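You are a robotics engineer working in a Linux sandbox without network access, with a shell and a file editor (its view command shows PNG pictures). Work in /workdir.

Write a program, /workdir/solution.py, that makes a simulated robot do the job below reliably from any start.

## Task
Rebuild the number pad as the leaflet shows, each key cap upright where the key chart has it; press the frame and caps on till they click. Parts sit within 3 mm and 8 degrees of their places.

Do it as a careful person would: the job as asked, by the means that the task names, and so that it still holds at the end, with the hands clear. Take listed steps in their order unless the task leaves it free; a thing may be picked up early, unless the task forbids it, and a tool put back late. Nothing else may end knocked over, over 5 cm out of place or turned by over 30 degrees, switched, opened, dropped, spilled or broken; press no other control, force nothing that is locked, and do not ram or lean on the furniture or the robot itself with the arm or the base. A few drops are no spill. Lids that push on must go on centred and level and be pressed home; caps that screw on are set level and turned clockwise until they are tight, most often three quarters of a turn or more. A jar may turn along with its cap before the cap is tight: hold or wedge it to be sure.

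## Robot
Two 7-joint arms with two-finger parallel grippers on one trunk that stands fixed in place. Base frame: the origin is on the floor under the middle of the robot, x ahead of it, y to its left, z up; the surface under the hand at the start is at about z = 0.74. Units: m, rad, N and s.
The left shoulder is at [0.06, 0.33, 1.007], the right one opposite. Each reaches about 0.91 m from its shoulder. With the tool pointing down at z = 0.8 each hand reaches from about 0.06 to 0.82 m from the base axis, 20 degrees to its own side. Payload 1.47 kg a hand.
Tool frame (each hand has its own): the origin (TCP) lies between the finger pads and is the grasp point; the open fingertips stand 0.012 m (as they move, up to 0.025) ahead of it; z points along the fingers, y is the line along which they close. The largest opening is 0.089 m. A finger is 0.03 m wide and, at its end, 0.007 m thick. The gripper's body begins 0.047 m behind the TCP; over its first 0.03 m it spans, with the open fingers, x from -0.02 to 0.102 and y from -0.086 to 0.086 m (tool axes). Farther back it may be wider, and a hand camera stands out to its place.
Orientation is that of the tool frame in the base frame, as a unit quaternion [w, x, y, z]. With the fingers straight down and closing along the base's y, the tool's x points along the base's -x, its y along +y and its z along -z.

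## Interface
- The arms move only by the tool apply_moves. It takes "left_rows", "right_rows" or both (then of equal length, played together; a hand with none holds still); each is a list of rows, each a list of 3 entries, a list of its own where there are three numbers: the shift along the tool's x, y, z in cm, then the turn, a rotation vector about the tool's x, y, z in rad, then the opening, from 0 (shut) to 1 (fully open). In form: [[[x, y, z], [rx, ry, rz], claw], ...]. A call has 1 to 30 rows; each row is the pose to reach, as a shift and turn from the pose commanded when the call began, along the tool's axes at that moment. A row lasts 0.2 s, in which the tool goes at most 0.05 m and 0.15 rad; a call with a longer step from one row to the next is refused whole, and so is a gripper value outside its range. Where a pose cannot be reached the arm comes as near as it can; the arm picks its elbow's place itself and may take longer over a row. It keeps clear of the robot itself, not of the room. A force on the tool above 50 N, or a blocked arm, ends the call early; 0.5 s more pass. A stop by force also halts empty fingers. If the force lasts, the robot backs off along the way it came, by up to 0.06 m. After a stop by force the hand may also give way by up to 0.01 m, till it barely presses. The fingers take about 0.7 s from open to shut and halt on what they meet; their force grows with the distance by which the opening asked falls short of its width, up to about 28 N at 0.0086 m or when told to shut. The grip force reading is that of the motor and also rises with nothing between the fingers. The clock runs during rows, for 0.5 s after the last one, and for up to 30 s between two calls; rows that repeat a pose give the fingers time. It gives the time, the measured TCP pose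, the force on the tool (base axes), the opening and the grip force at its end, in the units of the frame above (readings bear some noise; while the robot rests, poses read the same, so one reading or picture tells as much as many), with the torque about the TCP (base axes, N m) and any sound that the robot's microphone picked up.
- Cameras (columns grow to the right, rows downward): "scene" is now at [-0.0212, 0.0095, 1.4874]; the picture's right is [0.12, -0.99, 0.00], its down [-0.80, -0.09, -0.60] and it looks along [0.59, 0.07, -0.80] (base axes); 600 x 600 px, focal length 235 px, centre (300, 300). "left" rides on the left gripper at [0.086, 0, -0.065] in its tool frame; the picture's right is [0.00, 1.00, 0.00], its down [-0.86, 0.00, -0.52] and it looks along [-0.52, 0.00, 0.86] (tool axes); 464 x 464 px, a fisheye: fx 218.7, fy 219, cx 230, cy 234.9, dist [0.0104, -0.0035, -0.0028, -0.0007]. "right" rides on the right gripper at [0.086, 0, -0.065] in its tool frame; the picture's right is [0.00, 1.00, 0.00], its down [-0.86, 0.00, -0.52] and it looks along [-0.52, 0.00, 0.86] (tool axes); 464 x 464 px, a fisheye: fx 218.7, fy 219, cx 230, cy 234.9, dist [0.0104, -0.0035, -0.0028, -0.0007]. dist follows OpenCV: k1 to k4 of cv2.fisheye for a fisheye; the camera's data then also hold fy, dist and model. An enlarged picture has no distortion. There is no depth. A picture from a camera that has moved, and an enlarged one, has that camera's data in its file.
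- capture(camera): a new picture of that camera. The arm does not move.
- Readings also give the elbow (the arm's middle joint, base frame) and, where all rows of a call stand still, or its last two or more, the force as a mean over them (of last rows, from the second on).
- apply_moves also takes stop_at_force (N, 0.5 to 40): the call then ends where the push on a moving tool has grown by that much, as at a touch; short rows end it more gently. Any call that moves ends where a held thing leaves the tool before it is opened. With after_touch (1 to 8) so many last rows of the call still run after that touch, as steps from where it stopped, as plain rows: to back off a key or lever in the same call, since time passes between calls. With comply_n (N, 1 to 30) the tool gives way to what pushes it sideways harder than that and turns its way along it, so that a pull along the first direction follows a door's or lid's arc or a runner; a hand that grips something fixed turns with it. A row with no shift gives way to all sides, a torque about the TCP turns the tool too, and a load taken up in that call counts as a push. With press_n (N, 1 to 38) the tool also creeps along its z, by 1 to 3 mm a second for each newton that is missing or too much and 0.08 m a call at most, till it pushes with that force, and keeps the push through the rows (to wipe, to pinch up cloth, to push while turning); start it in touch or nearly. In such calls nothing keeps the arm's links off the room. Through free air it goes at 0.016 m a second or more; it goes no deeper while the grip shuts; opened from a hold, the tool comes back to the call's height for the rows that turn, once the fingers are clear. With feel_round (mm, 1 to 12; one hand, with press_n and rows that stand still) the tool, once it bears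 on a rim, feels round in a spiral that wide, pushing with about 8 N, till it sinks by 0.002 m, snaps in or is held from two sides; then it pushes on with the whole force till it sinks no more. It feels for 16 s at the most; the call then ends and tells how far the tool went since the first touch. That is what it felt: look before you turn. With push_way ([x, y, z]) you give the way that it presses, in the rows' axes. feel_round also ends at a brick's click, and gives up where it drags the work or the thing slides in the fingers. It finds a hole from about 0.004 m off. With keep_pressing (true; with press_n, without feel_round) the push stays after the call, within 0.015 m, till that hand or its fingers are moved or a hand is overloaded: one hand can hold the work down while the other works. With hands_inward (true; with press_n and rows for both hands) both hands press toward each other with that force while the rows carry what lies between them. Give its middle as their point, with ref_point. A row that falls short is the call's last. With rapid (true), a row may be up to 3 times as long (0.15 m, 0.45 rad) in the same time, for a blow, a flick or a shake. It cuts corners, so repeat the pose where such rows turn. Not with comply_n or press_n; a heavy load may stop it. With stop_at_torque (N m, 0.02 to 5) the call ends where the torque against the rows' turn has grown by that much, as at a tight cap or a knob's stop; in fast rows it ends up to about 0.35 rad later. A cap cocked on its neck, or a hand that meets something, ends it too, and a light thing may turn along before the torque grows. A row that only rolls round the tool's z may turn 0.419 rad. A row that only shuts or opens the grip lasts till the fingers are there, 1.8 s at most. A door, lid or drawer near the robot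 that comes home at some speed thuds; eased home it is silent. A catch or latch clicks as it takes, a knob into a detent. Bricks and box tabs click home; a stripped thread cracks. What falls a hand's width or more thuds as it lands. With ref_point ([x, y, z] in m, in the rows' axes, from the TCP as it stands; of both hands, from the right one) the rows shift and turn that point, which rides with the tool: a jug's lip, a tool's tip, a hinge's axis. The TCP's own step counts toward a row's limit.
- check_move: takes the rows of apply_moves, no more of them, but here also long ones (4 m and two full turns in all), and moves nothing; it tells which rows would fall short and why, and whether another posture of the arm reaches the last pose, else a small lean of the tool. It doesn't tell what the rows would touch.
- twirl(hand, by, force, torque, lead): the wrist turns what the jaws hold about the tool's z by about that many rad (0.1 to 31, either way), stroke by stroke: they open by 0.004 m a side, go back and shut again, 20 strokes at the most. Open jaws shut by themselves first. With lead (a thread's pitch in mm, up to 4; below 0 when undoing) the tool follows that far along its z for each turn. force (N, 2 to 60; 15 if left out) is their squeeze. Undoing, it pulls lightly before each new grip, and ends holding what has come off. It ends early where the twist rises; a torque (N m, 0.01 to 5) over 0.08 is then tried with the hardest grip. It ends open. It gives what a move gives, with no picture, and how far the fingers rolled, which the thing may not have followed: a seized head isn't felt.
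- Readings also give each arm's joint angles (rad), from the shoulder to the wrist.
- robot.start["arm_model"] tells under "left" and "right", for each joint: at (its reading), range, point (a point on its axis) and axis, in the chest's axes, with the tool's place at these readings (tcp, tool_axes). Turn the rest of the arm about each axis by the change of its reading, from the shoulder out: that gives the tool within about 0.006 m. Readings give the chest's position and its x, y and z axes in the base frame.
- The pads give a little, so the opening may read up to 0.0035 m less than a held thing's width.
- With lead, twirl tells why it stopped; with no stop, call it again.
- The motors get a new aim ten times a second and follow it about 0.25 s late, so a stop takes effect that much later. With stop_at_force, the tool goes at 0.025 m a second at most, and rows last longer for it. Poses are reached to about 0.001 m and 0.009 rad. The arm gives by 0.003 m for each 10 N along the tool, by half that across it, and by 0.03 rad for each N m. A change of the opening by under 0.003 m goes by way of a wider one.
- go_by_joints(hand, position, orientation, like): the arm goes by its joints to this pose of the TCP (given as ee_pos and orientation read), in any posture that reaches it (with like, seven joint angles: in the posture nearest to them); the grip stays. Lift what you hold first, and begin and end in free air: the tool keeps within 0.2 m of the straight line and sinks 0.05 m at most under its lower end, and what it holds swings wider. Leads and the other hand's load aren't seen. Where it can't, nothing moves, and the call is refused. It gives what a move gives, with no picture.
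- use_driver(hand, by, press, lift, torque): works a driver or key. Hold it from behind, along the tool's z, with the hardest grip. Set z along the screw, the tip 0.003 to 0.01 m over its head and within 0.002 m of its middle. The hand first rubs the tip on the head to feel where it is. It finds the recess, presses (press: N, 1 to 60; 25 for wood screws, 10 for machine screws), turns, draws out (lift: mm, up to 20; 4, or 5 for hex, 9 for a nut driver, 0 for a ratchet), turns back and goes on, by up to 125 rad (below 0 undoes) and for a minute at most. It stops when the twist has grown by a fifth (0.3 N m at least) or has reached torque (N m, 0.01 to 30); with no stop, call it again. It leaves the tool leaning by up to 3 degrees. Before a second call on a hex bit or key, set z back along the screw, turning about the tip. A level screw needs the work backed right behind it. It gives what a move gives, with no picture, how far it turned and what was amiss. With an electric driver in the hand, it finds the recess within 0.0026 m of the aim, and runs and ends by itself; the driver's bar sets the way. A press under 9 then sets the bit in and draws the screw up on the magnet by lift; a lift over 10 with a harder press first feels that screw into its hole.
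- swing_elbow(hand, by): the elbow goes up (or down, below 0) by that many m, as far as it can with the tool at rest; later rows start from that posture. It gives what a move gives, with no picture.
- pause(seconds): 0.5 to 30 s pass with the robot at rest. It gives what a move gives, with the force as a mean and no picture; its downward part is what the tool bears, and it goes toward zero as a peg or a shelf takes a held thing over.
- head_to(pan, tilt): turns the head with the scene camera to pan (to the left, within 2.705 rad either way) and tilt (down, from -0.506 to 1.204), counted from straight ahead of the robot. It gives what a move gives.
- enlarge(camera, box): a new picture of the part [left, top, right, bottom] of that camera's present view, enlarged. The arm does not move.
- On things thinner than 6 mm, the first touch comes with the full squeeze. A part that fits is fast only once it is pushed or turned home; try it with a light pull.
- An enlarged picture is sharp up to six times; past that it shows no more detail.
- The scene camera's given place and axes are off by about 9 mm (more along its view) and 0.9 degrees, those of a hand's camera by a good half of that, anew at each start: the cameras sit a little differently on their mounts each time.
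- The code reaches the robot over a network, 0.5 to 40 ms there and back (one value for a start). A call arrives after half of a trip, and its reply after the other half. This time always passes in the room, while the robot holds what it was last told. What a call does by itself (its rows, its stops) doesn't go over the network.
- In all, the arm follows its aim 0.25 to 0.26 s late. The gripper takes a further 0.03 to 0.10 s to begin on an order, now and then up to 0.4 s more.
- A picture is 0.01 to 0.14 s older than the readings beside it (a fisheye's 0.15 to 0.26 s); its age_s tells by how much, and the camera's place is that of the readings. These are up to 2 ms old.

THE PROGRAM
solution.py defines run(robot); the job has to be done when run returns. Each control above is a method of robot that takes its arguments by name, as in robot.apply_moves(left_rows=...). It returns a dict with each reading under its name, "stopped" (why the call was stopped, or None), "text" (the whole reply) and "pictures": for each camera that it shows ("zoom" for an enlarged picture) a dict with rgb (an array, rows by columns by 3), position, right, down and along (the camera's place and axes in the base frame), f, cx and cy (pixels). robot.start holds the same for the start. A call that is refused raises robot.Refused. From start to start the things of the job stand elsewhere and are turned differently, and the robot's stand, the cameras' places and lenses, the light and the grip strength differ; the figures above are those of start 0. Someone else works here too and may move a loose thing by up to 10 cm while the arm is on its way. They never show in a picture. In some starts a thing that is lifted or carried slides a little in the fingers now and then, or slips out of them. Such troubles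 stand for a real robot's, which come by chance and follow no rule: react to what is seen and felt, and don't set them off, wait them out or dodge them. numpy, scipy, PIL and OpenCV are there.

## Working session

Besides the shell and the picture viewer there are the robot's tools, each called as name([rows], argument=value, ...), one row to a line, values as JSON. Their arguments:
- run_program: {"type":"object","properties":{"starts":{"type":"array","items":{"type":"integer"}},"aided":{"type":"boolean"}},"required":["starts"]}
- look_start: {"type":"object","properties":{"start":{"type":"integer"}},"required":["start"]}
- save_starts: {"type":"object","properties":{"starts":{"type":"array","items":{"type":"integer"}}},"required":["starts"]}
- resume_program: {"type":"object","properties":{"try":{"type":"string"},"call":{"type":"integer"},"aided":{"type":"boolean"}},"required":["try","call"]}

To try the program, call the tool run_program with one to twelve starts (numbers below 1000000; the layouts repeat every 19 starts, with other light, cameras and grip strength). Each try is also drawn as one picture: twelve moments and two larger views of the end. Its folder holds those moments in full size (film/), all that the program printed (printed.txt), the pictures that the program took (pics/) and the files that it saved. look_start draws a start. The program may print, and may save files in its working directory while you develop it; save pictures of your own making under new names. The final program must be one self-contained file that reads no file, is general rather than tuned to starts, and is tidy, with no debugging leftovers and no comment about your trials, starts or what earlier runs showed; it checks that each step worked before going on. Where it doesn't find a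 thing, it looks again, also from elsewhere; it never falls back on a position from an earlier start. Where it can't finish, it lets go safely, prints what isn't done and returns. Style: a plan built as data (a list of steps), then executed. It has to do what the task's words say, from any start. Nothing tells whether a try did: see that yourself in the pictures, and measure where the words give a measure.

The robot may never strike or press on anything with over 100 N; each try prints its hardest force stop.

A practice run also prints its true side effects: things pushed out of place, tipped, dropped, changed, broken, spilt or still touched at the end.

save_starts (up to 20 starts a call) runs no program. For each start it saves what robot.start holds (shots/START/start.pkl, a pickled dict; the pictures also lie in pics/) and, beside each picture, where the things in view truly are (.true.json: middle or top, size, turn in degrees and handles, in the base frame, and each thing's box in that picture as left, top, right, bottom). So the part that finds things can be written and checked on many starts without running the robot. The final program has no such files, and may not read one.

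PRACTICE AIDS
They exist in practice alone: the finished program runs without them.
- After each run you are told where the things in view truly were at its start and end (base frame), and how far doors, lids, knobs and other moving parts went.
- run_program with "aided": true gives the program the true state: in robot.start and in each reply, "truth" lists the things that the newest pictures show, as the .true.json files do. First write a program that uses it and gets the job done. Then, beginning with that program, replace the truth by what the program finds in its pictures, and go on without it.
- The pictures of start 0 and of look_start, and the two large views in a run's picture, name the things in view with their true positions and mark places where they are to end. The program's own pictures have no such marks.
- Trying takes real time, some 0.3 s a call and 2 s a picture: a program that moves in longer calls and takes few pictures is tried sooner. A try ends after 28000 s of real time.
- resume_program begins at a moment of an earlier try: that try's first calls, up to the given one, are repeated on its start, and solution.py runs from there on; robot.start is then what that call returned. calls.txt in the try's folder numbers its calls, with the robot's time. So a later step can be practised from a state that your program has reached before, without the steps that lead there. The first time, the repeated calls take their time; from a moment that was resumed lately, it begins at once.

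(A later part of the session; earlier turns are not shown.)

```bash
cd /workdir; cat dev/p6.py
```

```text
# ------------------------------------------------------------------------------------------- grips

Grip = namedtuple("Grip", "tool width opening rank final")  # final: it also suits fitting the part to the pad
Pick = namedtuple("Pick", "cost hand grip")
Rescue = namedtuple("Rescue", "hand pinch grip spot")
ALONG, ACROSS = (0, np.pi), (np.pi / 2, -np.pi / 2)  # the fingers close along the part's y, or along its x
LOOK, LIFT = 0.085, 0.035  # how far above a part the hand stands to look at it, and to carry it


def grip_at(x, y, low, yaw, width, play, rank, lean=0.0, final=True):
    """A grip in the part's frame, in mm: the fingertips come down to low, leaning about their line of closing."""
    axes = turn(0, 0, yaw) @ DOWN @ turn(0, lean, 0)
    shift = min(10, 25 * abs(lean))  # leaning fingers hold with their lower corner
    tips = np.array([x, y, low + (15 - shift) * abs(np.sin(lean))]) + np.sign(axes[2, 0]) * shift * axes[:, 0]
    tool = pose(tips * MM - tip_length(width * MM) * axes[:, 2], axes)
    return Grip(tool, width * MM, min((width + play) * MM, OPEN), rank + 4 * abs(lean), final and not lean)


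@lru_cache
def grips(name):
    """The ways to hold a part."""
    leans = [0.15, -0.15, 0.3, -0.3, 0.45, -0.45, 0.6, -0.6, 0.75, -0.75]
    if name in KEYS:
        # The fingers keep off the cap's left neighbour, and high enough to clear the row behind.
        shifts = (5, 7) if any(name in row[1:] for row in CHART) else (0, -5, 5)
        low, width = 8 if name in CHART[0] else 6, 16.5
        sides = [(yaw, 18) for yaw in ALONG] + [(yaw, SHAPES[name].size[0] / MM) for yaw in ACROSS]
        return ([grip_at(x, 0, low, yaw, width, 18 - width + play, order / 4 + (play < 12))
                 for order, x in enumerate(shifts) for yaw in ALONG for play in (12, 7)]
                + [grip_at(x * np.cos(yaw), x * np.sin(yaw), 2, yaw, width, play, bool(x) + (play < 12), lean, False)
                   for yaw, width in sides for play in (12, 7)
                   for x in (0, 7, -7) for lean in [0, *leans[:2 if x else None]]])
    low, width, spots = {"case": (2, 86, (0, 10, -10)), "board": (1, 59, (0, 20, -20, 40, -40)),
                         "frame": (3, 86.2, (0, 20, -20, 40, -40))}[name]
    found = [grip_at(0, y, low, yaw, width, 11, abs(y) / 20, lean) for y in spots for yaw in ACROSS for lean in [0, *leans[:6]]]
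    if name == "board":
        found += [grip_at(0, y, 2.5, yaw, width, 11, 3) for y in spots for yaw in ACROSS]
    if name == "frame":
        found += [grip_at(0, 81, 15, yaw, 54, 12, 2.5, lean) for yaw in ACROSS for lean in [0, *leans[:6]]]
    return found


class Planner:
    """Chooses hands, grips, free spots and ways from what is known of the bench."""

    def __init__(self, bench, hands):
        self.bench, self.hands = bench, hands
        self.failures = Counter()  # by hand and grip

    def room_for(self, hand, tool, opening, heights, *besides, spare=4 * MM):
        """The clearance of the hand on its way down to that pose from these heights; negative if it can't go there."""
        stops = [backed(tool, height) for height in heights]
        if not all(hand.reaches(stop, spare) for stop in (stops[0], stops[-1])):
            return -1.0
        points = gripper_skin(round(opening, 3))
        if mapped(tool, points[points[:, 2] < -0.02])[:, 2].min() < 8 * MM:
            return -1.0
        return min(self.bench.clearance(mapped(stop, points), *besides) for stop in stops)

    def room_to_pick(self, hand, name, grip, place):
        return self.room_for(hand, place @ grip.tool, grip.opening, (0, 0.012, 0.035, LOOK), name)

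    def room_to_fit(self, hand, name, grip, case, spare=4 * MM):
        seat = case @ pose(SEATS[name])
        return self.room_for(hand, seat @ grip.tool, grip.opening, (0, LIFT), "case", name, spare=spare)

    def picks(self, name, place, final):
        """The ways to take the part from that place, best first; if final, those that can also fit it."""
        ranked = []
        for hand, grip in itertools.product(self.hands, grips(name)):
            if final and not grip.final:
                continue
            room = self.room_to_pick(hand, name, grip, place)
            if final and room > 0:
                room = min(room, self.room_to_fit(hand, name, grip, self.bench.places["case"]))
            if room > 1.5 * MM:
                cost = (grip.rank + 15 * MM / room + 25 * max(0, hand.stretch(place @ grip.tool) - 0.58)
                        + 0.5 * hand.resting + self.failures[hand, id(grip)])
                ranked.append(Pick(cost, hand, grip))
        return sorted(ranked, key=lambda pick: pick.cost)

    def vantage(self, hand, middle, roll, ahead, side, height):
        """The pose from which to look down on a point, leaning and stepping aside as far as it takes; or None."""
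        inward, away = hand.inward(middle), unit((middle - hand.rest[:3, 3] * [1, -1, 1]) * [1, 1, 0])
        for lean, shift in sorted(itertools.product(np.arange(0, 0.7, 0.05), np.arange(0, 0.13, 0.02)),
                                  key=lambda pair: pair[0] + 4 * pair[1]):
            tool = (pose(middle + shift * away, turn(*np.cross(UP, inward) * lean))
                    @ tool_at(0, 0, height, 0, 0, heading(inward) + roll) @ pose((ahead, side, 0)))
            if self.room_for(hand, tool, OPEN, (0,)) > 0.03:
                return tool
        return None

    def rescue(self, name, random):
        """A hand, a pinch, a grip and a spot with which a cap can be taken from anywhere and laid in the open."""
        place = self.bench.places[name]
        options = pinches(name, place, Terrain(self.bench, place[:3, 3], name))
        for pinch in sorted(options, key=lambda pinch: pinch.cost * random.uniform(1, 1.1)):
            for hand in sorted(self.hands, key=lambda hand: hand.resting):
                if all(self.room_for(hand, raised(pinch.tool, height), pinch.opening, (0,), *self.bench.places) > 0
                       for height in (0, LOOK)):
                    grip = Grip(pinch.lay, None, pinch.opening + 0.01, 0, False)
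                    spot = self.open_spot(name, hand, grip, hand.posture(pinch.tool))
                    if spot is not None:
                        return Rescue(hand, pinch, grip, spot)
        return None

    def open_spot(self, name, hand, grip, joints):
        """A spot near the cap with ample room, turned so that the arm needs little change from these joint angles."""
        for spot in self.free_spots(name, self.bench.places[name], margin=0.04):
            if hand.stretch(spot @ tool_at(0, 0, 0.03, 0, 0, 0)) < REACH - 0.04:
                turned = [spot @ lying(0, 0, yaw) for yaw in np.radians(range(0, 360, 30))]
                postures = [(hand.posture(spot @ grip.tool), spot) for spot in turned
                            if self.room_to_pick(hand, name, grip, spot) > 5 * MM]
                bent = [(norm(other - joints), spot) for other, spot in postures if other[5] > 0.4]  # at the wrist
                if bent:
                    return min(bent, key=lambda option: option[0])[1]
        return None

    def presser(self, spot):
        """A hand, and the pose in which its shut fingertips rest on that spot of the pad."""
        for lean in (0, 0.1, 0.2):
            options = [(hand, pose(spot[:3, 3], turn(*np.cross(UP, hand.inward(spot[:3, 3])) * lean))
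                        @ tool_at(0, 0, tip_length(0), 0, 0, heading(spot[:, 0]) + yaw))
                       for hand in self.hands for yaw in ALONG]
            for hand, tool in sorted(options, key=lambda option: option[0].resting * 4 + apart(option[0].tool, option[1])[1]):
                if self.room_for(hand, tool, 0, (0, 0.04), "case") > 0:
                    return hand, tool
        raise Trouble("no hand can press there")

    def handy(self, name, place):
        """Whether the part would be easy to take from there and fit."""
        return any(pick.cost < 2.5 for pick in self.picks(name, place, final=True))

    def workable(self, case, names, spare):
        """Whether all these parts could be fitted with the case lying there."""
        return all(any(self.room_to_fit(hand, name, grip, case, spare) > 4 * MM
                       for grip in grips(name) if grip.final and grip.rank < 1 for hand in self.hands) for name in names)

    def free_spots(self, name, near, *besides, margin=None):
        """Places for the part with a margin round it, nearest first."""
        grid = np.stack(np.meshgrid(np.arange(0.38, 0.72, 0.01), np.arange(-0.32, 0.33, 0.01)), -1).reshape(-1, 2)
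        for spot in grid[np.argsort(norm(grid - near[:2, 3], axis=1))]:
            place = lying(*spot, heading(near[:, 0]))
            room = self.bench.clearance(mapped(place, self.bench.shapes[name].skin), name, *besides)
            if room > (margin or (0.027 if name in KEYS else 0.018)):
                yield place

    def spot_for(self, name, near, hand, grip, suits):
        """The nearest free spot that suits and where this hand can set the part down with this grip; or None."""
        return next((spot for spot in self.free_spots(name, near)
                     if self.room_to_pick(hand, name, grip, spot) > 5 * MM and suits(spot)), None)

    def way(self, hand, goal):
        """Postures to go through to the goal: the lowest way that keeps clear of everything."""
        last, points = hand.posture(goal), hand.skin()
        if last is None:
            raise Trouble(f"a pose is out of the {hand.side} arm's reach")

        def clearance(joints):
            return min(self.bench.clearance(body := mapped(hand.forward(joints)[0], points)), body[:, 2].min())

        def above(tool, joints, level, inward):
            found = hand.posture(hand.within_reach(raised(tool, max(0, level - tool[2, 3])), inward * (tool[0, 3] > 0.5)))
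            return found if found is None else np.r_[found[:6], np.clip(joints[6] + wrap(found[6] - joints[6]), -3, 3)]

        need = min(0.014, clearance(hand.joints), clearance(last)) - 3 * MM
        for level, inward in [(0, 0), (0.09, 0), (0.12, 0), (0.17, 0), (0.17, 0.1), (0.26, 0.1), (0.37, 0), (0.37, 0.15)]:
            stops = [hand.joints, above(hand.tool, hand.joints, level, inward), above(goal, last, level, inward), last]
            way = None if any(stop is None for stop in stops) else self.hops(hand, stops)
            if way is not None and all(
                    clearance(joints) > need for one, other in zip([hand.joints] + way, way)
                    for joints in np.linspace(one, other, 3 + int(np.abs(other - one) @ [25, 25, 20, 20, 10, 10, 6]))):
                return way
        raise Trouble(f"there is no clear way for the {hand.side} hand")

    @staticmethod
    def hops(hand, stops):
        """Cuts the legs between the postures so short that the joints keep the tool near the straight line."""
        way = []
        for one, other in zip(stops, stops[1:]):
            start, end = hand.forward(one)[0], hand.forward(other)[0]
            if apart(start, end)[0] < 4 * MM and abs(one[6] - other[6]) < 0.05 and apart(start, end)[1] < 0.05:
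                continue
            between = tool_way(start, end, 0.14 if min(start[2, 3], end[2, 3]) < 0.14 else 0.35, np.inf)
            for tool, roll in zip(between, np.linspace(one[6], other[6], len(between) + 1)[1:]):
                joints = hand.posture(tool)
                if joints is None:
                    return None
                way.append(np.r_[joints[:6], roll])
        return way[:-1] + [stops[-1]]
```

```bash
cd /workdir; sed -n 1,330p dev/p7.py
```

```text
# --------------------------------------------------------------------------------------------- job

PARTS = ["board", "frame", *KEYS]  # in the leaflet's order
STATIONS = [("left", 0.6, 0.2), ("left", 0.6, -0.02), ("right", 0.6, -0.2),  # these three show the whole bench
            ("right", 0.5, 0.03), ("right", 0.5, -0.26), ("left", 0.5, 0.28), ("left", 0.66, 0.1)]
STANCES = [(-2.3, -0.045, 0, 0.12), (0, -0.045, 0.07, 0.12), (0, -0.045, 0, 0.2), (0, -0.045, -0.07, 0.12),
           (2.3, -0.045, 0, 0.12)]  # for calibrating
NEARBY = box(60, 60, 0, 20)
PLATE_ONLY = Shape(17.7, (96, 198), SHAPES["case"].boxes, [PLATE])

# How a part is fitted: the height to line it up at, the push, how far short of its seat the fingers may leave it,
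# and where the fingertips press it home.
Fitting = namedtuple("Fitting", "approach force short spots")
FITTINGS = {"board": Fitting(0.012, 9, 3 * MM, []), "frame": Fitting(0.021, 16, 3.3 * MM, [(0, 0.081), (0, -0.083)]),
            **{key: Fitting(0.015, 9, (6 if key in CHART[0] else 4) * MM, [(0, 0)]) for key in KEYS}}


class Job:
    def __init__(self, robot):
        self.robot = robot
        self.hands = {side: Hand(robot, side) for side in ("left", "right")}
        self.bench = Bench()
        self.planner = Planner(self.bench, list(self.hands.values()))
        self.wanted = []  # what a survey has to find
        self.fitted = []
        self.unsure = set()  # fitted, but not yet known to be home
        self.carried = None  # name, grip and former place of the part in a hand
        self.strays = {}  # parts that may lie anyhow, and about where
        self.random = np.random.default_rng(0)

    # ---- moving

    def get_ready(self):
        """Swings the elbows inward; the right arm, next to the wall, goes by way of the middle."""
        left, right = self.hands.values()
        for hand in (left, right):
            if hand is right and not right.resting:
                right.hop(tool_at(0.43, -0.02, 0.34, 0, 0, np.pi + 0.7), np.array([0, 0.02, 0.7, 1.7, 0, 1.43, 0]))
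            hand.hop(hand.rest, hand.posture(hand.rest))

    def travel(self, hand, goal):
        """Takes the hand through free air to the goal, with the other one out of the way."""
        for other in self.hands.values():
            if other is not hand and not other.resting and goal is not hand.rest:
                self.travel(other, other.rest)
        distance, angle = apart(hand.tool, goal)
        if distance < 0.02 and angle < 0.2:
            return hand.go(goal)
        *way, last = self.planner.way(hand, goal)
        for joints in way:
            hand.hop(hand.forward(joints)[0], joints)
        hand.hop(goal, last)

    def clear_hands(self):
        for hand in self.hands.values():
            if not hand.resting:
                self.travel(hand, hand.rest)

    # ---- looking

    def picture_of(self, hand, shape, place, margin):
        return hand.photograph(mapped(place, corners(widened(shape.bounds, margin))))

    def survey(self, names):
        """Finds all these parts."""
        self.wanted = list(names)
        if missing := self.take_stock():
            raise Trouble(f"nothing is seen of {', '.join(missing)}")

    def take_stock(self):
        """Looks over the bench from above for the wanted parts and maps what else is on it. Tells which are missing."""
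        former, bench = self.bench, Bench(self.bench.shapes)
        for count, (side, x, y) in enumerate(STATIONS):
            if count >= 3 and set(self.wanted) <= set(bench.places):
                break
            hand = self.hands[side]
            tool = tool_at(0, 0, 0, -0.25 * hand.sign, 0, hand.sign * np.pi / 2)
            self.travel(hand, pose([x, y, 0.4] - mapped(tool, hand.mount[:3, 3]), tool[:3, :3]))
            hand.set_fingers(OPEN)
            self.scan(hand, bench, hand.photograph(corners(box(720, 520, 0, 0)) + [x + 0.01, y + 0.025 * hand.sign, 0]))
        missing = [name for name in self.wanted if name not in bench.places]
        if missing:  # what is new on the bench may be one of them
            bench.places, bench.seen_free = {**former.places, **bench.places}, bench.seen_free | former.seen_free
        bench.map_room()
        self.bench = self.planner.bench = bench
        return missing

    def scan(self, hand, bench, view):
        """Takes a closer look at everything in the view that could be a part not found yet."""
        for name in [name for name in self.wanted if name not in KEYS and name not in bench.places]:
            shape = {name: bench.shapes[name]}
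            rough = search(view, shape, lying(*view.camera[:2, 3], 0), 0.33, ALL_ROUND, 4 * MM)[0]
            if rough.score > 0.3:
                close = self.picture_of(hand, shape[name], rough.place, 0.035)
                freedom = ANYHOW if hand.mount is hand.given_mount else ON_BENCH
                match = recognise(close, shape, rough.place, 0.035, np.r_[NEARLY, NEARLY + np.pi], freedom, hand.screens())
                if match:
                    bench.places[name] = lying(*match.place[:2, 3], heading(match.place[:, 0]))
        covered, caps = bench.covered(view), {name: SHAPES[name] for name in self.wanted if name in KEYS}
        for _ in range(3):
            known = len(bench.places)
            for spot, span in bench.blobs(covered & ~bench.outlines(view, bench.places)):
                if set(caps) <= set(bench.places):
                    break
                close = hand.photograph(corners(box(30, 30, 0, 13)) * [1 + span / 0.015, 1 + span / 0.015, 1] + [*spot, 0])
                match = recognise(close, caps, lying(*spot, 0), max(span - 5 * MM, 0.012), ALL_ROUND)
                if match and match.name not in bench.places:
                    bench.places[match.name] = match.place
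                else:
                    bench.wipe(covered, spot, span)
                    bench.oddities += [np.r_[spot, 0]] * (match is None)
            if len(bench.places) == known:
                break
        bench.enter(view)

    def feel_bench(self):
        """Touches a bare spot of the bench with each hand to learn its height."""
        levels = []
        for hand in self.hands.values():
            tools = (tool_at(*spot, tip_length(0), 0, 0, hand.sign * np.pi / 2)
                     for spot in self.bench.bare_spots([0.45, 0.1 * hand.sign]))
            tool = next((tool for tool in tools if self.planner.room_for(hand, tool, 0, (0, 0.1)) > 0.015), None)
            if tool is None:
                raise Trouble("there is no bare spot on the bench")
            self.travel(hand, raised(tool, 0.1))
            hand.go(raised(tool, 0.025), opening=0)
            if hand.move(raised(tool, -0.025), step=1.5 * MM, stop=3):
                raise Trouble("the bench is not felt where it should be")
            hand.settle()
            levels.append(hand.reading[2, 3] - tip_length(0))
            hand.go(raised(tool, 0.025), step=0.01)
            hand.go(raised(tool, 0.1), opening=OPEN)
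        if np.ptp(levels) > 2 * MM:
            raise Trouble("the hands feel the bench at different heights")
        for hand, level in zip(self.hands.values(), levels):
            hand.aim, hand.level = raised(hand.aim, hand.level - level), level

    def stand_over(self, hand, middle, *stance):
        tool = self.planner.vantage(hand, middle, *stance)
        if tool is None:
            raise Trouble(f"the {hand.side} hand has no room to look down from")
        self.travel(hand, tool)

    def nearer_hand(self, point):
        return self.hands["left" if point[1] > 0 else "right"]

    def calibrate(self, side):
        """Finds where the camera truly sits on the hand, from several views of the case."""
        hand, case, shape = self.hands[side], self.bench.places["case"], SHAPES["case"]
        views, places = [], []
        for stance in STANCES:
            self.stand_over(hand, case[:3, 3], *stance)
            views.append(self.picture_of(hand, shape, case, 0.025))
            rough = max((search(views[-1], {"case": shape}, raised(case, height), 0.04, NEARLY, 2 * MM)[0]
                         for height in np.linspace(-0.03, 0.03, 7)), key=lambda match: match.score)
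            places.append(fit(views[-1], shape, rough.place, 5 * MM, ANYHOW, hand.screens())[0])
        for model, reach in ((shape, 3 * MM), (PLATE_ONLY, 1.5 * MM)):
            hand.mount, case, _ = mount_from(hand, views, places)
            places, shares = zip(*(fit(view, model, case, reach, ANYHOW, [(view.tool, gripper_blocks(OPEN))])
                                   for view in views))
        hand.mount, case, miss = mount_from(hand, views, places)
        if miss > 0.9 * MM or min(shares) < 0.7:
            hand.mount = hand.given_mount
            raise Trouble(f"the {side} camera's views of the case don't agree")
        self.bench.places["case"] = case

    def measure_case(self):
        """Takes a close look at the case from above."""
        hand = self.nearer_hand(self.bench.places["case"][:3, 3])
        self.stand_over(hand, self.bench.places["case"][:3, 3], 0, -0.045, 0, 0.15)
        self.inspect(hand, "case")
        return hand

    def inspect(self, hand, name):
        """Looks at a part from close by. Tells whether it lies about as was thought."""
        thought = self.bench.places[name]
        view = self.picture_of(hand, self.bench.shapes[name], thought, 0.012)
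        rivals = [key for key in KEYS if key in self.wanted] if name in KEYS else [name]
        turns = SQUARELY if name in KEYS else NEARLY
        match = recognise(view, {rival: self.bench.shapes[rival] for rival in rivals}, thought, 0.01, turns, screens=hand.screens())
        if match is None or match.name != name:
            raise Trouble(f"{name} is not where it was")
        self.bench.places[name] = match.place
        distance, angle = apart(thought, match.place)
        return distance < 5 * MM and angle < 0.15

    def check_pad(self, hand, name):
        """Measures where the case lies, from what shows of it round the held part."""
        shape, thought = self.bench.shapes["case"], self.bench.places["case"]
        around = np.clip(corners(box(110, 110, -12, 12)) + SEATS[name], *widened(shape.bounds, 3 * MM))
        view = hand.photograph(mapped(thought, around if name in KEYS else corners(shape.bounds)), widest=1.0)
        place, share = fit(view, shape, thought, 2 * MM, screens=hand.screens())
        if share < 0.55:
            raise Trouble("the pad is not where it was")
        if name != "board":  # which hides too much of the case for an exact measure
            self.bench.places["case"] = place

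    def check_grip(self, hand):
        """Measures how the part sits in the fingers."""
        self.check_hold(hand)
        view = hand.photograph(mapped(hand.tool @ hand.grip, corners(widened(hand.held.bounds, 0.008))), widest=1.2)
        guess = thought = view.tool @ hand.grip
        if hand.held.legend:
            guess = search(view, {"held": hand.held}, thought, 0.008, [0], 0.25 * MM)[0].place
        slack = max(0.7 * MM, apart(guess, thought)[0]) if hand.held.legend else 3 * MM
        place, share = fit(view, hand.held, guess, (1 if hand.held.legend else 4) * MM,
                           np.array([2 * slack, 2 * slack, slack, 0.04, 0.04, 0.03]), hand.screens()[:1])
        distance, angle = apart(place, view.tool @ inv(self.carried[1].tool))
        if share < 0.5 or angle > 0.15 or distance > 9 * MM:
            raise Trouble(f"{self.carried[0]} sits badly in the fingers")
        hand.grip = inv(view.tool) @ place

    # ---- handling

    def pick_up(self, name, pick, lift=LIFT):
        """Looks at the part once more, grips it and lifts it. Tells whether that worked."""
        _, hand, grip = pick
        self.travel(hand, hand.within_reach(backed(self.bench.places[name] @ grip.tool, LOOK * (1 if name in KEYS else 1.5))))
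        if not self.inspect(hand, name):
            return False
        tool = self.bench.places[name] @ grip.tool
        above = backed(tool, self.bench.shapes[name].size[2] + 4 * MM)
        hand.go(backed(above, 0.015), opening=grip.opening)
        hand.align(above)
        if hand.move(tool, step=2.5 * MM, stop=4):
            hand.set_fingers(0)
            if -4.5 * MM < hand.gap - grip.width < 2 * MM:
                self.carried = name, grip, self.bench.places.pop(name)
                hand.held, hand.grip = self.bench.shapes[name], inv(grip.tool)
                hand.go(backed(tool, lift), step=0.015)
                self.check_hold(hand)
                return True
            hand.set_fingers(grip.opening)
        self.planner.failures[hand, id(grip)] += 1
        hand.go(backed(hand.aim, LOOK))
        return False

    def check_hold(self, hand):
        if hand.gap < self.carried[1].width - 7 * MM:
            raise Trouble(f"{self.carried[0]} has slipped out of the fingers")

    def release(self, hand, play, height):
        hand.set_fingers(hand.gap + play)
        hand.held = hand.grip = self.carried = None
        hand.go(backed(hand.aim, min(height, 0.02)), step=0.01)
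        hand.go(backed(hand.aim, max(height - 0.02, 0)))

    def set_down(self, hand, spot, lift=LIFT):
        name, grip, _ = self.carried
        tool = spot @ grip.tool
        self.travel(hand, backed(tool, lift))
        self.check_hold(hand)
        hand.go(backed(tool, 0.008))
        hand.move(raised(tool, -1 * MM), step=1.5 * MM, stop=3)
        self.bench.places[name] = spot
        self.release(hand, 0.01, LOOK)

    def move_aside(self, name, suits):
        """Puts the part on a free spot that suits, unless a closer look changes the picture."""
        here = self.bench.places[name]
        for pick in self.planner.picks(name, here, final=False)[:8]:
            spot = self.planner.spot_for(name, here, pick.hand, pick.grip, suits)
            if spot is not None:
                lift = 0.01 if name == "case" else LIFT
                if self.pick_up(name, pick, lift):
                    self.set_down(pick.hand, spot, lift)
                return
        if name in KEYS:
            self.strays[name] = here[:3, 3]
        raise Trouble(f"no hand can get at {name} where it lies")

    def bring_case_near(self):
        """Moves the case a little nearer if the hands could not stand upright over all of it."""
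        left = [name for name in PARTS if name in self.wanted]
        for _ in range(8):
            if self.planner.workable(self.bench.places["case"], left, 3 * MM):
                return
            goal = next((spot for spot in self.planner.free_spots("case", self.bench.places["case"], *KEYS)
                         if self.planner.workable(spot, left, 10 * MM)), None)
            if goal is None:
                break

            def gap(name, place):
                return distance_to(mapped(place, SHAPES[name].skin), goal, SHAPES["case"].bounds)

            cap = next((key for key in KEYS if key in left and gap(key, self.bench.places[key]) < 0.022), None)
            if cap:
                self.move_aside(cap, lambda spot: gap(cap, spot) > 0.04)
            else:
                self.move_aside("case", lambda spot: self.planner.workable(spot, left, 8 * MM))
                self.measure_case()
        raise Trouble("the case cannot be brought within reach")

    def fetch(self, name):
        """Takes the part in a grip with which it can be fitted, if need be by way of a handier spot."""
        for _ in range(6):
            picks = self.planner.picks(name, self.bench.places[name], final=True)
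            if not picks:
                self.move_aside(name, lambda spot: self.planner.handy(name, spot))
            elif self.pick_up(name, picks[0]):
                return picks[0].hand
        raise Trouble(f"{name} could not be gripped")

    def seat(self, name):
        return self.bench.places["case"] @ pose(SEATS[name])

    def insert(self, hand, name):
        """Lowers the held part onto its seat, feeling for the way in if it catches."""
        fitting = FITTINGS[name]

        def tool(height):
            return raised(self.seat(name) @ inv(hand.grip), height)

        def seated():
            self.check_hold(hand)
            return hand.tool[2, 3] < tool(fitting.short)[2, 3]

        self.travel(hand, tool(LIFT))
        for attempt in range(4):
            self.check_grip(hand)
            hand.go(tool(fitting.approach + 4 * MM), step=5 * MM, stop=4)
            self.check_pad(hand, name)
            hand.align(tool(fitting.approach))
            self.check_hold(hand)
            if name in KEYS:
                hand.move(tool(1.5 * MM), step=1.5 * MM, stop=4)
            else:
                hand.push(tool(0), fitting.force)
```

```bash
cd /workdir; sed -n 331,600p dev/p7.py; cat dev/dbg.py dev/chaos.py
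```

```text
            if not seated() and (attempt or name not in KEYS):
                hand.feel_round(fitting.force)
            if seated():
                return
            hand.go(raised(hand.aim, 0.022), step=0.01)
        raise Trouble(f"{name} does not go onto its seat")

    def note_fitted(self, name, fitted):
        source, target = (self.wanted, self.fitted) if fitted else (self.fitted, self.wanted)
        source.remove(name)
        target.append(name)
        self.unsure.add(name)
        self.bench.shapes["case"] = pad_with(tuple(self.fitted))

    def clicks_owing(self):
        """How many of the fitted parts have not been heard to click, or have been heard to come loose."""
        return sum(name != "board" for name in self.fitted) - sum(hand.clicks for hand in self.hands.values())

    def press(self, name, force):
        """Presses the part home with the shut fingertips."""
        for spot in FITTINGS[name].spots:
            top = max(high[2] for low, high in SHAPES[name].blocks if ((low[:2] <= spot) & (spot <= high[:2])).all())
            hand, tool = self.planner.presser(self.seat(name) @ pose((*spot, top)))
            self.travel(hand, raised(tool, 0.03))
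            hand.go(raised(tool, 0.02), opening=0)
            hand.align(raised(tool, 0.01))
            hand.push(tool, force)
            hand.go(raised(hand.aim, 0.04), step=0.02)

    def sits_home(self, hand, name):
        """Whether the part is seen on its seat."""
        seat, shape = self.seat(name), SHAPES[name]
        view = self.picture_of(hand, shape, seat, 0.008)
        screens = hand.screens() + [(self.bench.places["case"], self.bench.shapes["case"].blocks)] * (name not in KEYS)
        if name in KEYS:
            match = recognise(view, {key: SHAPES[key] for key in KEYS}, seat, 0.005, SQUARELY, screens=screens)
            place = match.place if match and match.name == name else None
        else:
            place, share = fit(view, shape, seat, 3 * MM, screens=screens)
            place = place if share > 0.55 else None
        return place is not None and apart(place, seat)[0] < 2.2 * MM and apart(place, seat)[1] < np.radians(7.5)

    def secure(self, name):
        """Presses the part till it clicks, and the others too if a click is owing; then looks how it sits."""
        for attempt in range(3):
            for part in self.fitted[::-1] if attempt else [name]:
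                if self.clicks_owing() > 0 or not attempt and name in KEYS:
                    self.press(part, FITTINGS[part].force * (1 + attempt / 2))
            hand = min(self.hands.values(), key=lambda hand: hand.resting)
            if attempt or name not in KEYS:
                hand = self.measure_case()
            else:
                self.travel(hand, hand.within_reach(raised(hand.aim, 0.13 - hand.aim[2, 3])))
            if self.sits_home(hand, name) and self.clicks_owing() <= 0:
                return self.unsure.remove(name)
        if name != "frame" or self.clicks_owing() > 0:
            self.note_fitted(name, False)
            self.strays[name] = self.seat(name)[:3, 3]
        raise Trouble(f"{name} does not sit home")

    def install(self, last):
        """Fits a part, and before it any that had to come off again, and makes sure that each is home."""
        for name in PARTS[:PARTS.index(last) + 1]:
            if name not in self.fitted:
                self.bring_case_near()
                hand = self.fetch(name)
                self.insert(hand, name)
                self.note_fitted(name, True)
                self.release(hand, 4 * MM if name in KEYS else 9 * MM, 0.03)
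            if name in self.unsure:
                self.secure(name)

    def check_all(self):
        """Looks the finished pad over, and sees to whatever is not in its place."""
        hand = self.measure_case()
        self.unsure |= {name for name in self.fitted[1:] if not self.sits_home(hand, name)}
        self.install(PARTS[-1])

    # ---- putting things right

    def look_round(self, name, frame, region):
        """Looks from four sides for a part with its middle in a box in that frame. Gives the match and the views."""
        middle = mapped(frame, region.mean(0))
        hand, views = self.nearer_hand(middle), []
        for roll in sorted((-2.3, -0.8, 0.8, 2.3), reverse=hand.joints[6] < 0):
            tool = self.planner.vantage(hand, middle, roll, 0, 0, 0.12 if name in KEYS else 0.18)
            if tool is not None:
                self.travel(hand, tool)
                hand.set_fingers(OPEN)
                views.append(hand.photograph(mapped(frame, corners(widened(region, SHAPES[name].size.max() * 0.7)))))
        if len(views) < 2:
            return Match(0, name, frame), views
        return locate(views, Terrain(self.bench, middle, name), name, frame, region, self.random), views

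    def trace(self, name):
        """About where a fallen part is: at something new on the bench, on the pad, or near where it was lost."""
        lost = self.strays[name]
        spots = [spot for spot in self.bench.oddities if name in KEYS and self.bench.room_at(spot[None]) > 0]
        spots.sort(key=lambda spot: norm(spot - lost))
        leads = [(pose(spot), NEARBY) for index, spot in enumerate(spots)
                 if all(norm(spot - other) > 0.025 for other in spots[:index])][:4]
        leads += [(self.bench.places["case"], widened(self.bench.shapes["case"].bounds, 0.015))] * (name in KEYS)
        matches = []
        for frame, region in leads + [(lying(*lost[:2], 0), box(160, 160, 0, 20))]:
            matches.append(self.look_round(name, frame, region)[0])
            if matches[-1].score > 0.3:
                break
        return max(matches, key=lambda match: match.score).place

    def sight(self, name):
        """Makes out how a fallen part lies. Tells whether it lies upright on the bench, where it can be taken."""
        shape = SHAPES[name]
        middle = mapped(self.bench.places.pop(name), shape.middle)
        (score, _, place), views = self.look_round(name, pose(middle - NEARBY.mean(0)), NEARBY)
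        if score < 0.08:
            raise Trouble(f"nothing is seen of {name}")
        self.bench.places[name], middle = place, mapped(place, shape.middle)
        if name not in KEYS:
            matches = [recognise(view, {name: shape}, place, 0.01, np.r_[NEARLY, NEARLY + np.pi], ANYHOW,
                                 [(view.tool, gripper_blocks(OPEN))]) for view in views]
            if any(matches):
                self.bench.places[name] = max(filter(None, matches), key=lambda match: match.score).place
            return middle[2] < shape.middle[2] + 2 * MM
        if middle[2] > 0.012:
            return False
        caps = {key: SHAPES[key] for key in KEYS if key in self.wanted}
        match = next(filter(None, (recognise(view, caps, lying(*middle[:2], 0), 5 * MM, ALL_ROUND) for view in views)), None)
        if match:
            self.bench.places[name] = match.place
        elif place[2, 2] > 0.9:  # no legend shows, so it lies face down
            self.bench.places[name] = place @ pose(2 * shape.middle, DOWN)
        return bool(match and self.planner.picks(name, match.place, final=False))

    def pinch(self, name, rescue):
        """Takes up a cap from wherever it is and lays it down in the open, turned toward upright."""
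        (hand, pinch, grip, spot), place = rescue, self.bench.places[name]
        top = mapped(place, SHAPES[name].skin)[:, 2].max()
        clear = top + 3 * MM - mapped(pinch.tool, gripper_skin(round(pinch.opening, 3)))[:, 2].min()
        self.travel(hand, raised(pinch.tool, LOOK))
        hand.go(raised(pinch.tool, clear + 0.012), opening=pinch.opening)
        hand.align(raised(pinch.tool, clear))
        if not hand.move(pinch.tool, step=2 * MM, stop=4):
            hand.go(raised(hand.aim, 1.5 * MM))
        if hand.tool[2, 3] < pinch.tool[2, 3] + 3 * MM:
            hand.set_fingers(0)
        if 8 * MM < hand.gap < pinch.opening - 2 * MM:
            self.carried = name, grip._replace(width=hand.gap), spot
            hand.held, hand.grip = SHAPES[name], inv(pinch.tool) @ self.bench.places.pop(name)
            hand.go(raised(pinch.tool, LIFT), step=0.01)
            self.set_down(hand, spot)
            self.strays[name] = spot[:3, 3]
        else:
            hand.set_fingers(pinch.opening)
            hand.go(raised(hand.aim, LOOK), step=0.02)

    def free_cap(self, name, patience):
        """Pinches a fallen cap. Where the fingers get too little hold, the last fitted cap next to it comes off first."""
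        rescue, last = self.planner.rescue(name, self.random), self.fitted[-1] if self.fitted else None
        if (last in KEYS and apart(self.seat(last), self.bench.places[name])[0] < 0.04
                and (rescue is None or rescue.pinch.cost > patience)):
            self.note_fitted(last, False)
            self.bench.places[last] = self.seat(last)
            self.strays[last] = self.seat(last)[:3, 3]
            name, rescue = last, self.planner.rescue(last, self.random)
        if rescue is None:
            raise Trouble(f"no hand can get at {name}")
        self.pinch(name, rescue)

    def retrieve(self, name):
        """Finds a fallen part and lays it upright on the bench."""
        if name in KEYS:
            self.measure_case()
        self.bench.places[name] = self.trace(name)
        for attempt in range(7):
            if self.sight(name):
                del self.strays[name]
                return
            if name in KEYS:
                self.free_cap(name, 20 - 2 * attempt)
            else:
                self.move_aside(name, lambda spot: True)
        raise Trouble(f"{name} cannot be laid upright")

    def free_hands(self):
        """Draws the hands back and sets down what they hold."""
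        for hand in self.hands.values():
            hand.settled = False
            hand.settle()
            hand.aim = hand.tool
            if hand.held and hand.gap < self.carried[1].width - 7 * MM:
                self.strays[self.carried[0]] = (hand.tool @ hand.grip)[:3, 3]
                hand.held = hand.grip = self.carried = None
            if hand.tool[2, 3] < 0.1:
                hand.move(raised(hand.aim, 0.1 - hand.tool[2, 3]), step=0.015)
            if hand.held:
                name, grip, former = self.carried
                spot = self.planner.spot_for(name, former, hand, grip, lambda spot: True)
                self.set_down(hand, former if spot is None else spot)

    def recover(self):
        """Frees the hands, takes stock of the bench afresh and retrieves what has fallen."""
        self.free_hands()
        missing = self.take_stock()
        for name in PARTS:
            if name in missing or name in self.strays:
                self.strays.setdefault(name, self.bench.places.get(name, self.seat(name))[:3, 3])
                self.retrieve(name)
                missing = self.take_stock()
        if missing:
            raise Trouble(f"nothing is seen of {', '.join(missing)}")
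        if len(self.wanted) > 1:
            self.measure_case()


# -------------------------------------------------------------------------------------------- plan

Step = namedtuple("Step", "aim action arguments")
PLAN = [
    Step("bring the arms into their working postures", Job.get_ready, ()),
    Step("find the case", Job.survey, (["case"],)),
    Step("feel the bench's height", Job.feel_bench, ()),
    Step("calibrate the left camera", Job.calibrate, ("left",)),
    Step("calibrate the right camera", Job.calibrate, ("right",)),
    Step("find all parts", Job.survey, (["case", *PARTS],)),
    Step("measure where the case lies", Job.measure_case, ()),
    Step("set the switch board on the case's pegs", Job.install, ("board",)),
    Step("press the frame on", Job.install, ("frame",)),
    *(Step(f"press on the cap {key}", Job.install, (key,)) for key in KEYS),
    Step("check the finished pad", Job.check_all, ()),
    Step("take the hands clear", Job.clear_hands, ()),
]
ATTEMPTS = 8


def carry_out(job, step, remedy):
    """Does one step, applying the remedy and trying again after each trouble. Tells whether it got done."""
    for attempt in range(ATTEMPTS):
        try:
            if attempt:
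                remedy(job)
            step.action(job, *step.arguments)
            return True
        except (Trouble, job.robot.Refused) as trouble:
            print(f"Trouble while trying to {step.aim}: {trouble}.")
    return False


def run(robot):
    job = Job(robot)
    for index, step in enumerate(PLAN):
        if not carry_out(job, step, Job.recover):
            for last in (Step("let go", Job.free_hands, ()), PLAN[-1]):
                carry_out(job, last, Job.free_hands)
            print("Not done:", "; ".join(step.aim for step in PLAN[index:-1] or PLAN[index:]) + ".")
            return
    print("The number pad is rebuilt.")


# ---- development wrappers
import pickle,time,traceback,builtins
np.set_printoptions(precision=1,suppress=True,linewidth=200)
TRACE=open('trace.txt','w') if 'runs' in __import__('os').getcwd() or __import__('os').getcwd()!='/workdir' else None
T0=time.time(); CLOCK=[0,0]; DUMP=[]
def log(*a): open('log.txt','a').write(f'{CLOCK[0]:6.1f} #{CLOCK[1]} '+' '.join(map(str,a))+'\n')
def print(*a): log('PRINT',*a); builtins.print(*a)
def six(M): return np.r_[M[:3,3]*1000,np.degrees(turn_of(M))]
class Spy:
    def __init__(s,r): s.r=r; s.start=r.start; s.Refused=r.Refused
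    def __getattr__(s,n):
        def call(**k):
            CLOCK[1]+=1; o=getattr(s.r,n)(**k); CLOCK[0]=o.get('time',CLOCK[0])
            if o.get('truth'): t=o['truth']; TRUTH[0]=t['things'] if isinstance(t,dict) else t
            TRACE.write(f'#{CLOCK[1]} {n} '+str({a:(b if not a.endswith('rows') else (len(b),np.round(b[-1][0],2).tolist(),np.round(b[-1][1],3).tolist(),round(b[-1][2],3))) for a,b in k.items() if a not in('like','box','orientation')})+' -> '+' | '.join(l for l in o['text'].splitlines() if not any(w in l for w in('elbow','chest','head pan','picture')))+'\n'); TRACE.flush()
            h=[l for l in o['text'].splitlines() if l.startswith('heard')]
            if o.get('stopped') or h: log('   ',n,'STOP' if o.get('stopped') else '',str(o.get('stopped') or '')[:110],h)
            return o
        return call
def spy(cls,name,after=None,before=None):
    f=getattr(cls,name)
    def g(*a,**k):
        if before: before(*a,**k)
        r=f(*a,**k)
        if after: after(r,*a,**k)
        return r
    setattr(cls,name,g)
def dumpview(v): return dict(side=v.hand.side,gap=v.gap,rgb=v.rgb.astype(np.uint8),focus=v.focus,centre=v.centre,reading=v.reading,level=v.hand.level,mount=v.hand.mount,call=CLOCK[1])
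_fit=fit; LAST=[None]
def fit(view,shape,guess,reach,freedom=ON_BENCH,screens=()):
    r=_fit(view,shape,guess,reach,freedom,screens); LAST[0]=(r[1],six(inv(guess)@r[0]),view.grain(guess)*1000); return r
_rec=recognise
def recognise(view,shapes,guess,*a,**k):
    m=_rec(view,shapes,guess,*a,**k); log('    rec',list(shapes)[:2],guess[:2,3]*1000,m and (m.name,round(float(m.score),2),six(inv(guess)@m.place)),'grain %.2f'%(view.grain(guess)*1000)); return m
_mf=mount_from
def mount_from(h,*a):
    r=_mf(h,*a); log('    mount',h.side,six(inv(h.given_mount)@r[0]),'miss %.2f'%(r[2]*1000)); return r
JOB=[None]
def photo(v,h,pts,**k):
    j=JOB[0]; DUMP.append(dict(dumpview(v),who=[f.name for f in traceback.extract_stack() if f.name in vars(Job) ][-3:],points=pts,places=dict(j.bench.places),wanted=list(j.wanted),fitted=list(j.fitted),truth=TRUTH[0],held=j.carried and j.carried[0],grip=h.grip))
spy(Hand,'photograph',after=photo)
spy(Job,'__init__',after=lambda r,j,*a:JOB.__setitem__(0,j))
spy(Job,'check_pad',after=lambda r,j,h,n:log('  pad share %.2f'%LAST[0][0],LAST[0][1],'grain %.2f'%LAST[0][2]))
spy(Job,'check_grip',after=lambda r,j,h:log('  grip share %.2f'%LAST[0][0],six(j.carried[1].tool@h.grip),'gap %.1f'%(h.gap*1000)))
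spy(Job,'sits_home',after=lambda r,j,h,n:log('  home',n,r,LAST[0] and ('%.2f'%LAST[0][0],LAST[0][1])))
spy(Job,'pick_up',before=lambda j,n,p,*a:log('PICK',n,p.hand.side,'cost %.1f rank %.1f'%(p.cost,p.grip.rank),'final' if p.grip.final else 'stage',j.bench.places[n][:2,3]*1000),after=lambda r,j,n,p,*a:log('  picked',r,'gap %.1f'%(p.hand.gap*1000)))
spy(Job,'set_down',before=lambda j,h,s,*a:log('  set down',s[:2,3]*1000))
spy(Job,'insert',after=lambda r,j,h,n:log('  inserted',n,six(inv(j.seat(n))@h.tool@h.grip)))
spy(Job,'press',after=lambda r,j,n,f:log('  pressed',n,f,j.clicks_owing()))
spy(Hand,'feel_round',after=lambda r,h,f:log('  felt round'))
spy(Job,'feel_bench',after=lambda r,j:log('levels',[round(float(h.level),4) for h in j.hands.values()]))
spy(Job,'recover',before=lambda j:log('RECOVER'))
TRUTH=[None]
def against(name,P):
    t=TRUTH[0]
    if not t: return ''
    c=mapped(P,SHAPES[name].middle)+UP*0.74; x=min((x for x in t if name not in KEYS or x['name']=='key cap'),key=lambda x:norm(x['centre']-c))
    return f"err {(c-x['centre'])*1000} true tilt {x.get('tilt')}"
def tilt(P): return 'tilt %.0f'%np.degrees(np.arccos(np.clip(P[2,2],-1,1)))
def on_pad(j,n,P): return mapped(inv(j.bench.places['case'])@P,SHAPES[n].middle)*1000
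spy(Job,'look_round',after=lambda r,j,n,f,reg:log('  LOOK',n,len(r[1]),'views size',np.ptp(reg,axis=0)[:2]*1000,'score %.2f'%r[0].score,on_pad(j,n,r[0].place),tilt(r[0].place),against(n,r[0].place)))
spy(Job,'sight',after=lambda r,j,n:log('  SIGHT',n,r))
spy(Job,'pinch',before=lambda j,n,r:log('  PINCH',n,r.hand.side,'cost %.1f open %.0f lean %.2f lay %.2f'%(r.pinch.cost,r.pinch.opening*1000,np.arcsin(r.pinch.tool[2,0]),np.arcsin(r.pinch.lay[2,0])),'then',tilt(r.pinch.lay@inv(r.pinch.tool)@j.bench.places[n]),'spot',r.spot[:2,3]*1000))
spy(Job,'take_stock',after=lambda r,j:log('  STOCK missing',r,'odd',len(j.bench.oddities)))
spy(Hand,'align',after=lambda r,h,g,*a,**k:norm((h.tool-g)[:3,3])>0.8*MM and log('    align off',(h.tool-g)[:3,3]*1000))
CKPT=[]
def checkpoint(j,where):
    held=[(s,j.carried[0],h.grip) for s,h in j.hands.items() if h.held]
    c=dict(call=CLOCK[1],where=where,places=dict(j.bench.places),wanted=list(j.wanted),fitted=list(getattr(j,'fitted',[n for n in PARTS if n not in j.wanted])),seen_free=j.bench.seen_free,hands={s:dict(mount=h.mount,level=h.level) for s,h in j.hands.items()},held=held[0] if held else None)
    if not CKPT:
        c['start']=dict(j.robot.start,pictures={k:dict(p,rgb=np.zeros((464,1))) for k,p in j.robot.start['pictures'].items()})
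    CKPT.append(c)
for _n in ('fetch','recover','insert','press','calibrate','pick_up','secure','pinch'): spy(Job,_n,before=lambda j,*a,_n=_n,**k:checkpoint(j,(_n,*[x for x in a if isinstance(x,str)])))
def finish():
    log('END real %.0f'%(time.time()-T0)); pickle.dump(DUMP,open('views.pkl','wb')); pickle.dump(CKPT,open('ckpt.pkl','wb'))
_run=run
def run(robot):
    try: _run(Spy(robot))
    finally: finish()

# ---- forced drops, for testing the recovery
_insert=Job.insert; DROPPED=set(); CH=[None]
def chaos(job,hand,name):
    if CH[0] is None: CH[0]=np.random.default_rng(int(abs(job.bench.places['case'][:2,3].sum())*1e7)%100000)
    rng=CH[0]
    if name not in DROPPED and rng.random()<(P_CAP if name in KEYS else P_BIG):
        grip=job.carried[1]; case=job.bench.places['case']
        for _ in range(30):
            kind=rng.choice(['seat','pad','side']) if name in KEYS else 'big'
            xy={'seat':SEATS[name][:2]+rng.normal(0,0.009,2),'pad':rng.uniform([-0.04,-0.09],[0.04,0.09]),'side':[rng.choice([-1,1])*rng.uniform(0.045,0.07),rng.uniform(-0.11,0.11)],'big':rng.normal(0,[0.035,0.03])*rng.choice([0.15,1,1])}[kind]
            spin=turn(0,0,rng.normal(0,0.15 if kind=='seat' else 0.25 if kind=='big' else 0.8))
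            lean=turn(*rng.normal(0,0.3 if kind in('pad','side') else 0.0,2),0)
            goal=raised(case@pose((*xy,SEATS[name][2]),lean@spin)@grip.tool,LIFT+0.006*(kind in('pad','side')))
            if hand.reaches(goal,0.01) and job.bench.clearance(mapped(goal,hand.skin()))>0.008: break
        else: return _insert(job,hand,name)
        DROPPED.add(name); job.travel(hand,goal); log('DROP',name,kind,np.array(xy)*1000)
        on=pose([*rng.normal(0,0.0 if kind in('seat','big') else 0.012,2),0])@goal
        hand.move(on,opening=hand.gap+0.012 if name in KEYS else OPEN); hand.settle(); hand.move(raised(hand.aim,0.02)); hand.set_fingers(0)
        raise Trouble('forced drop')
    return _insert(job,hand,name)
Job.insert=chaos
```

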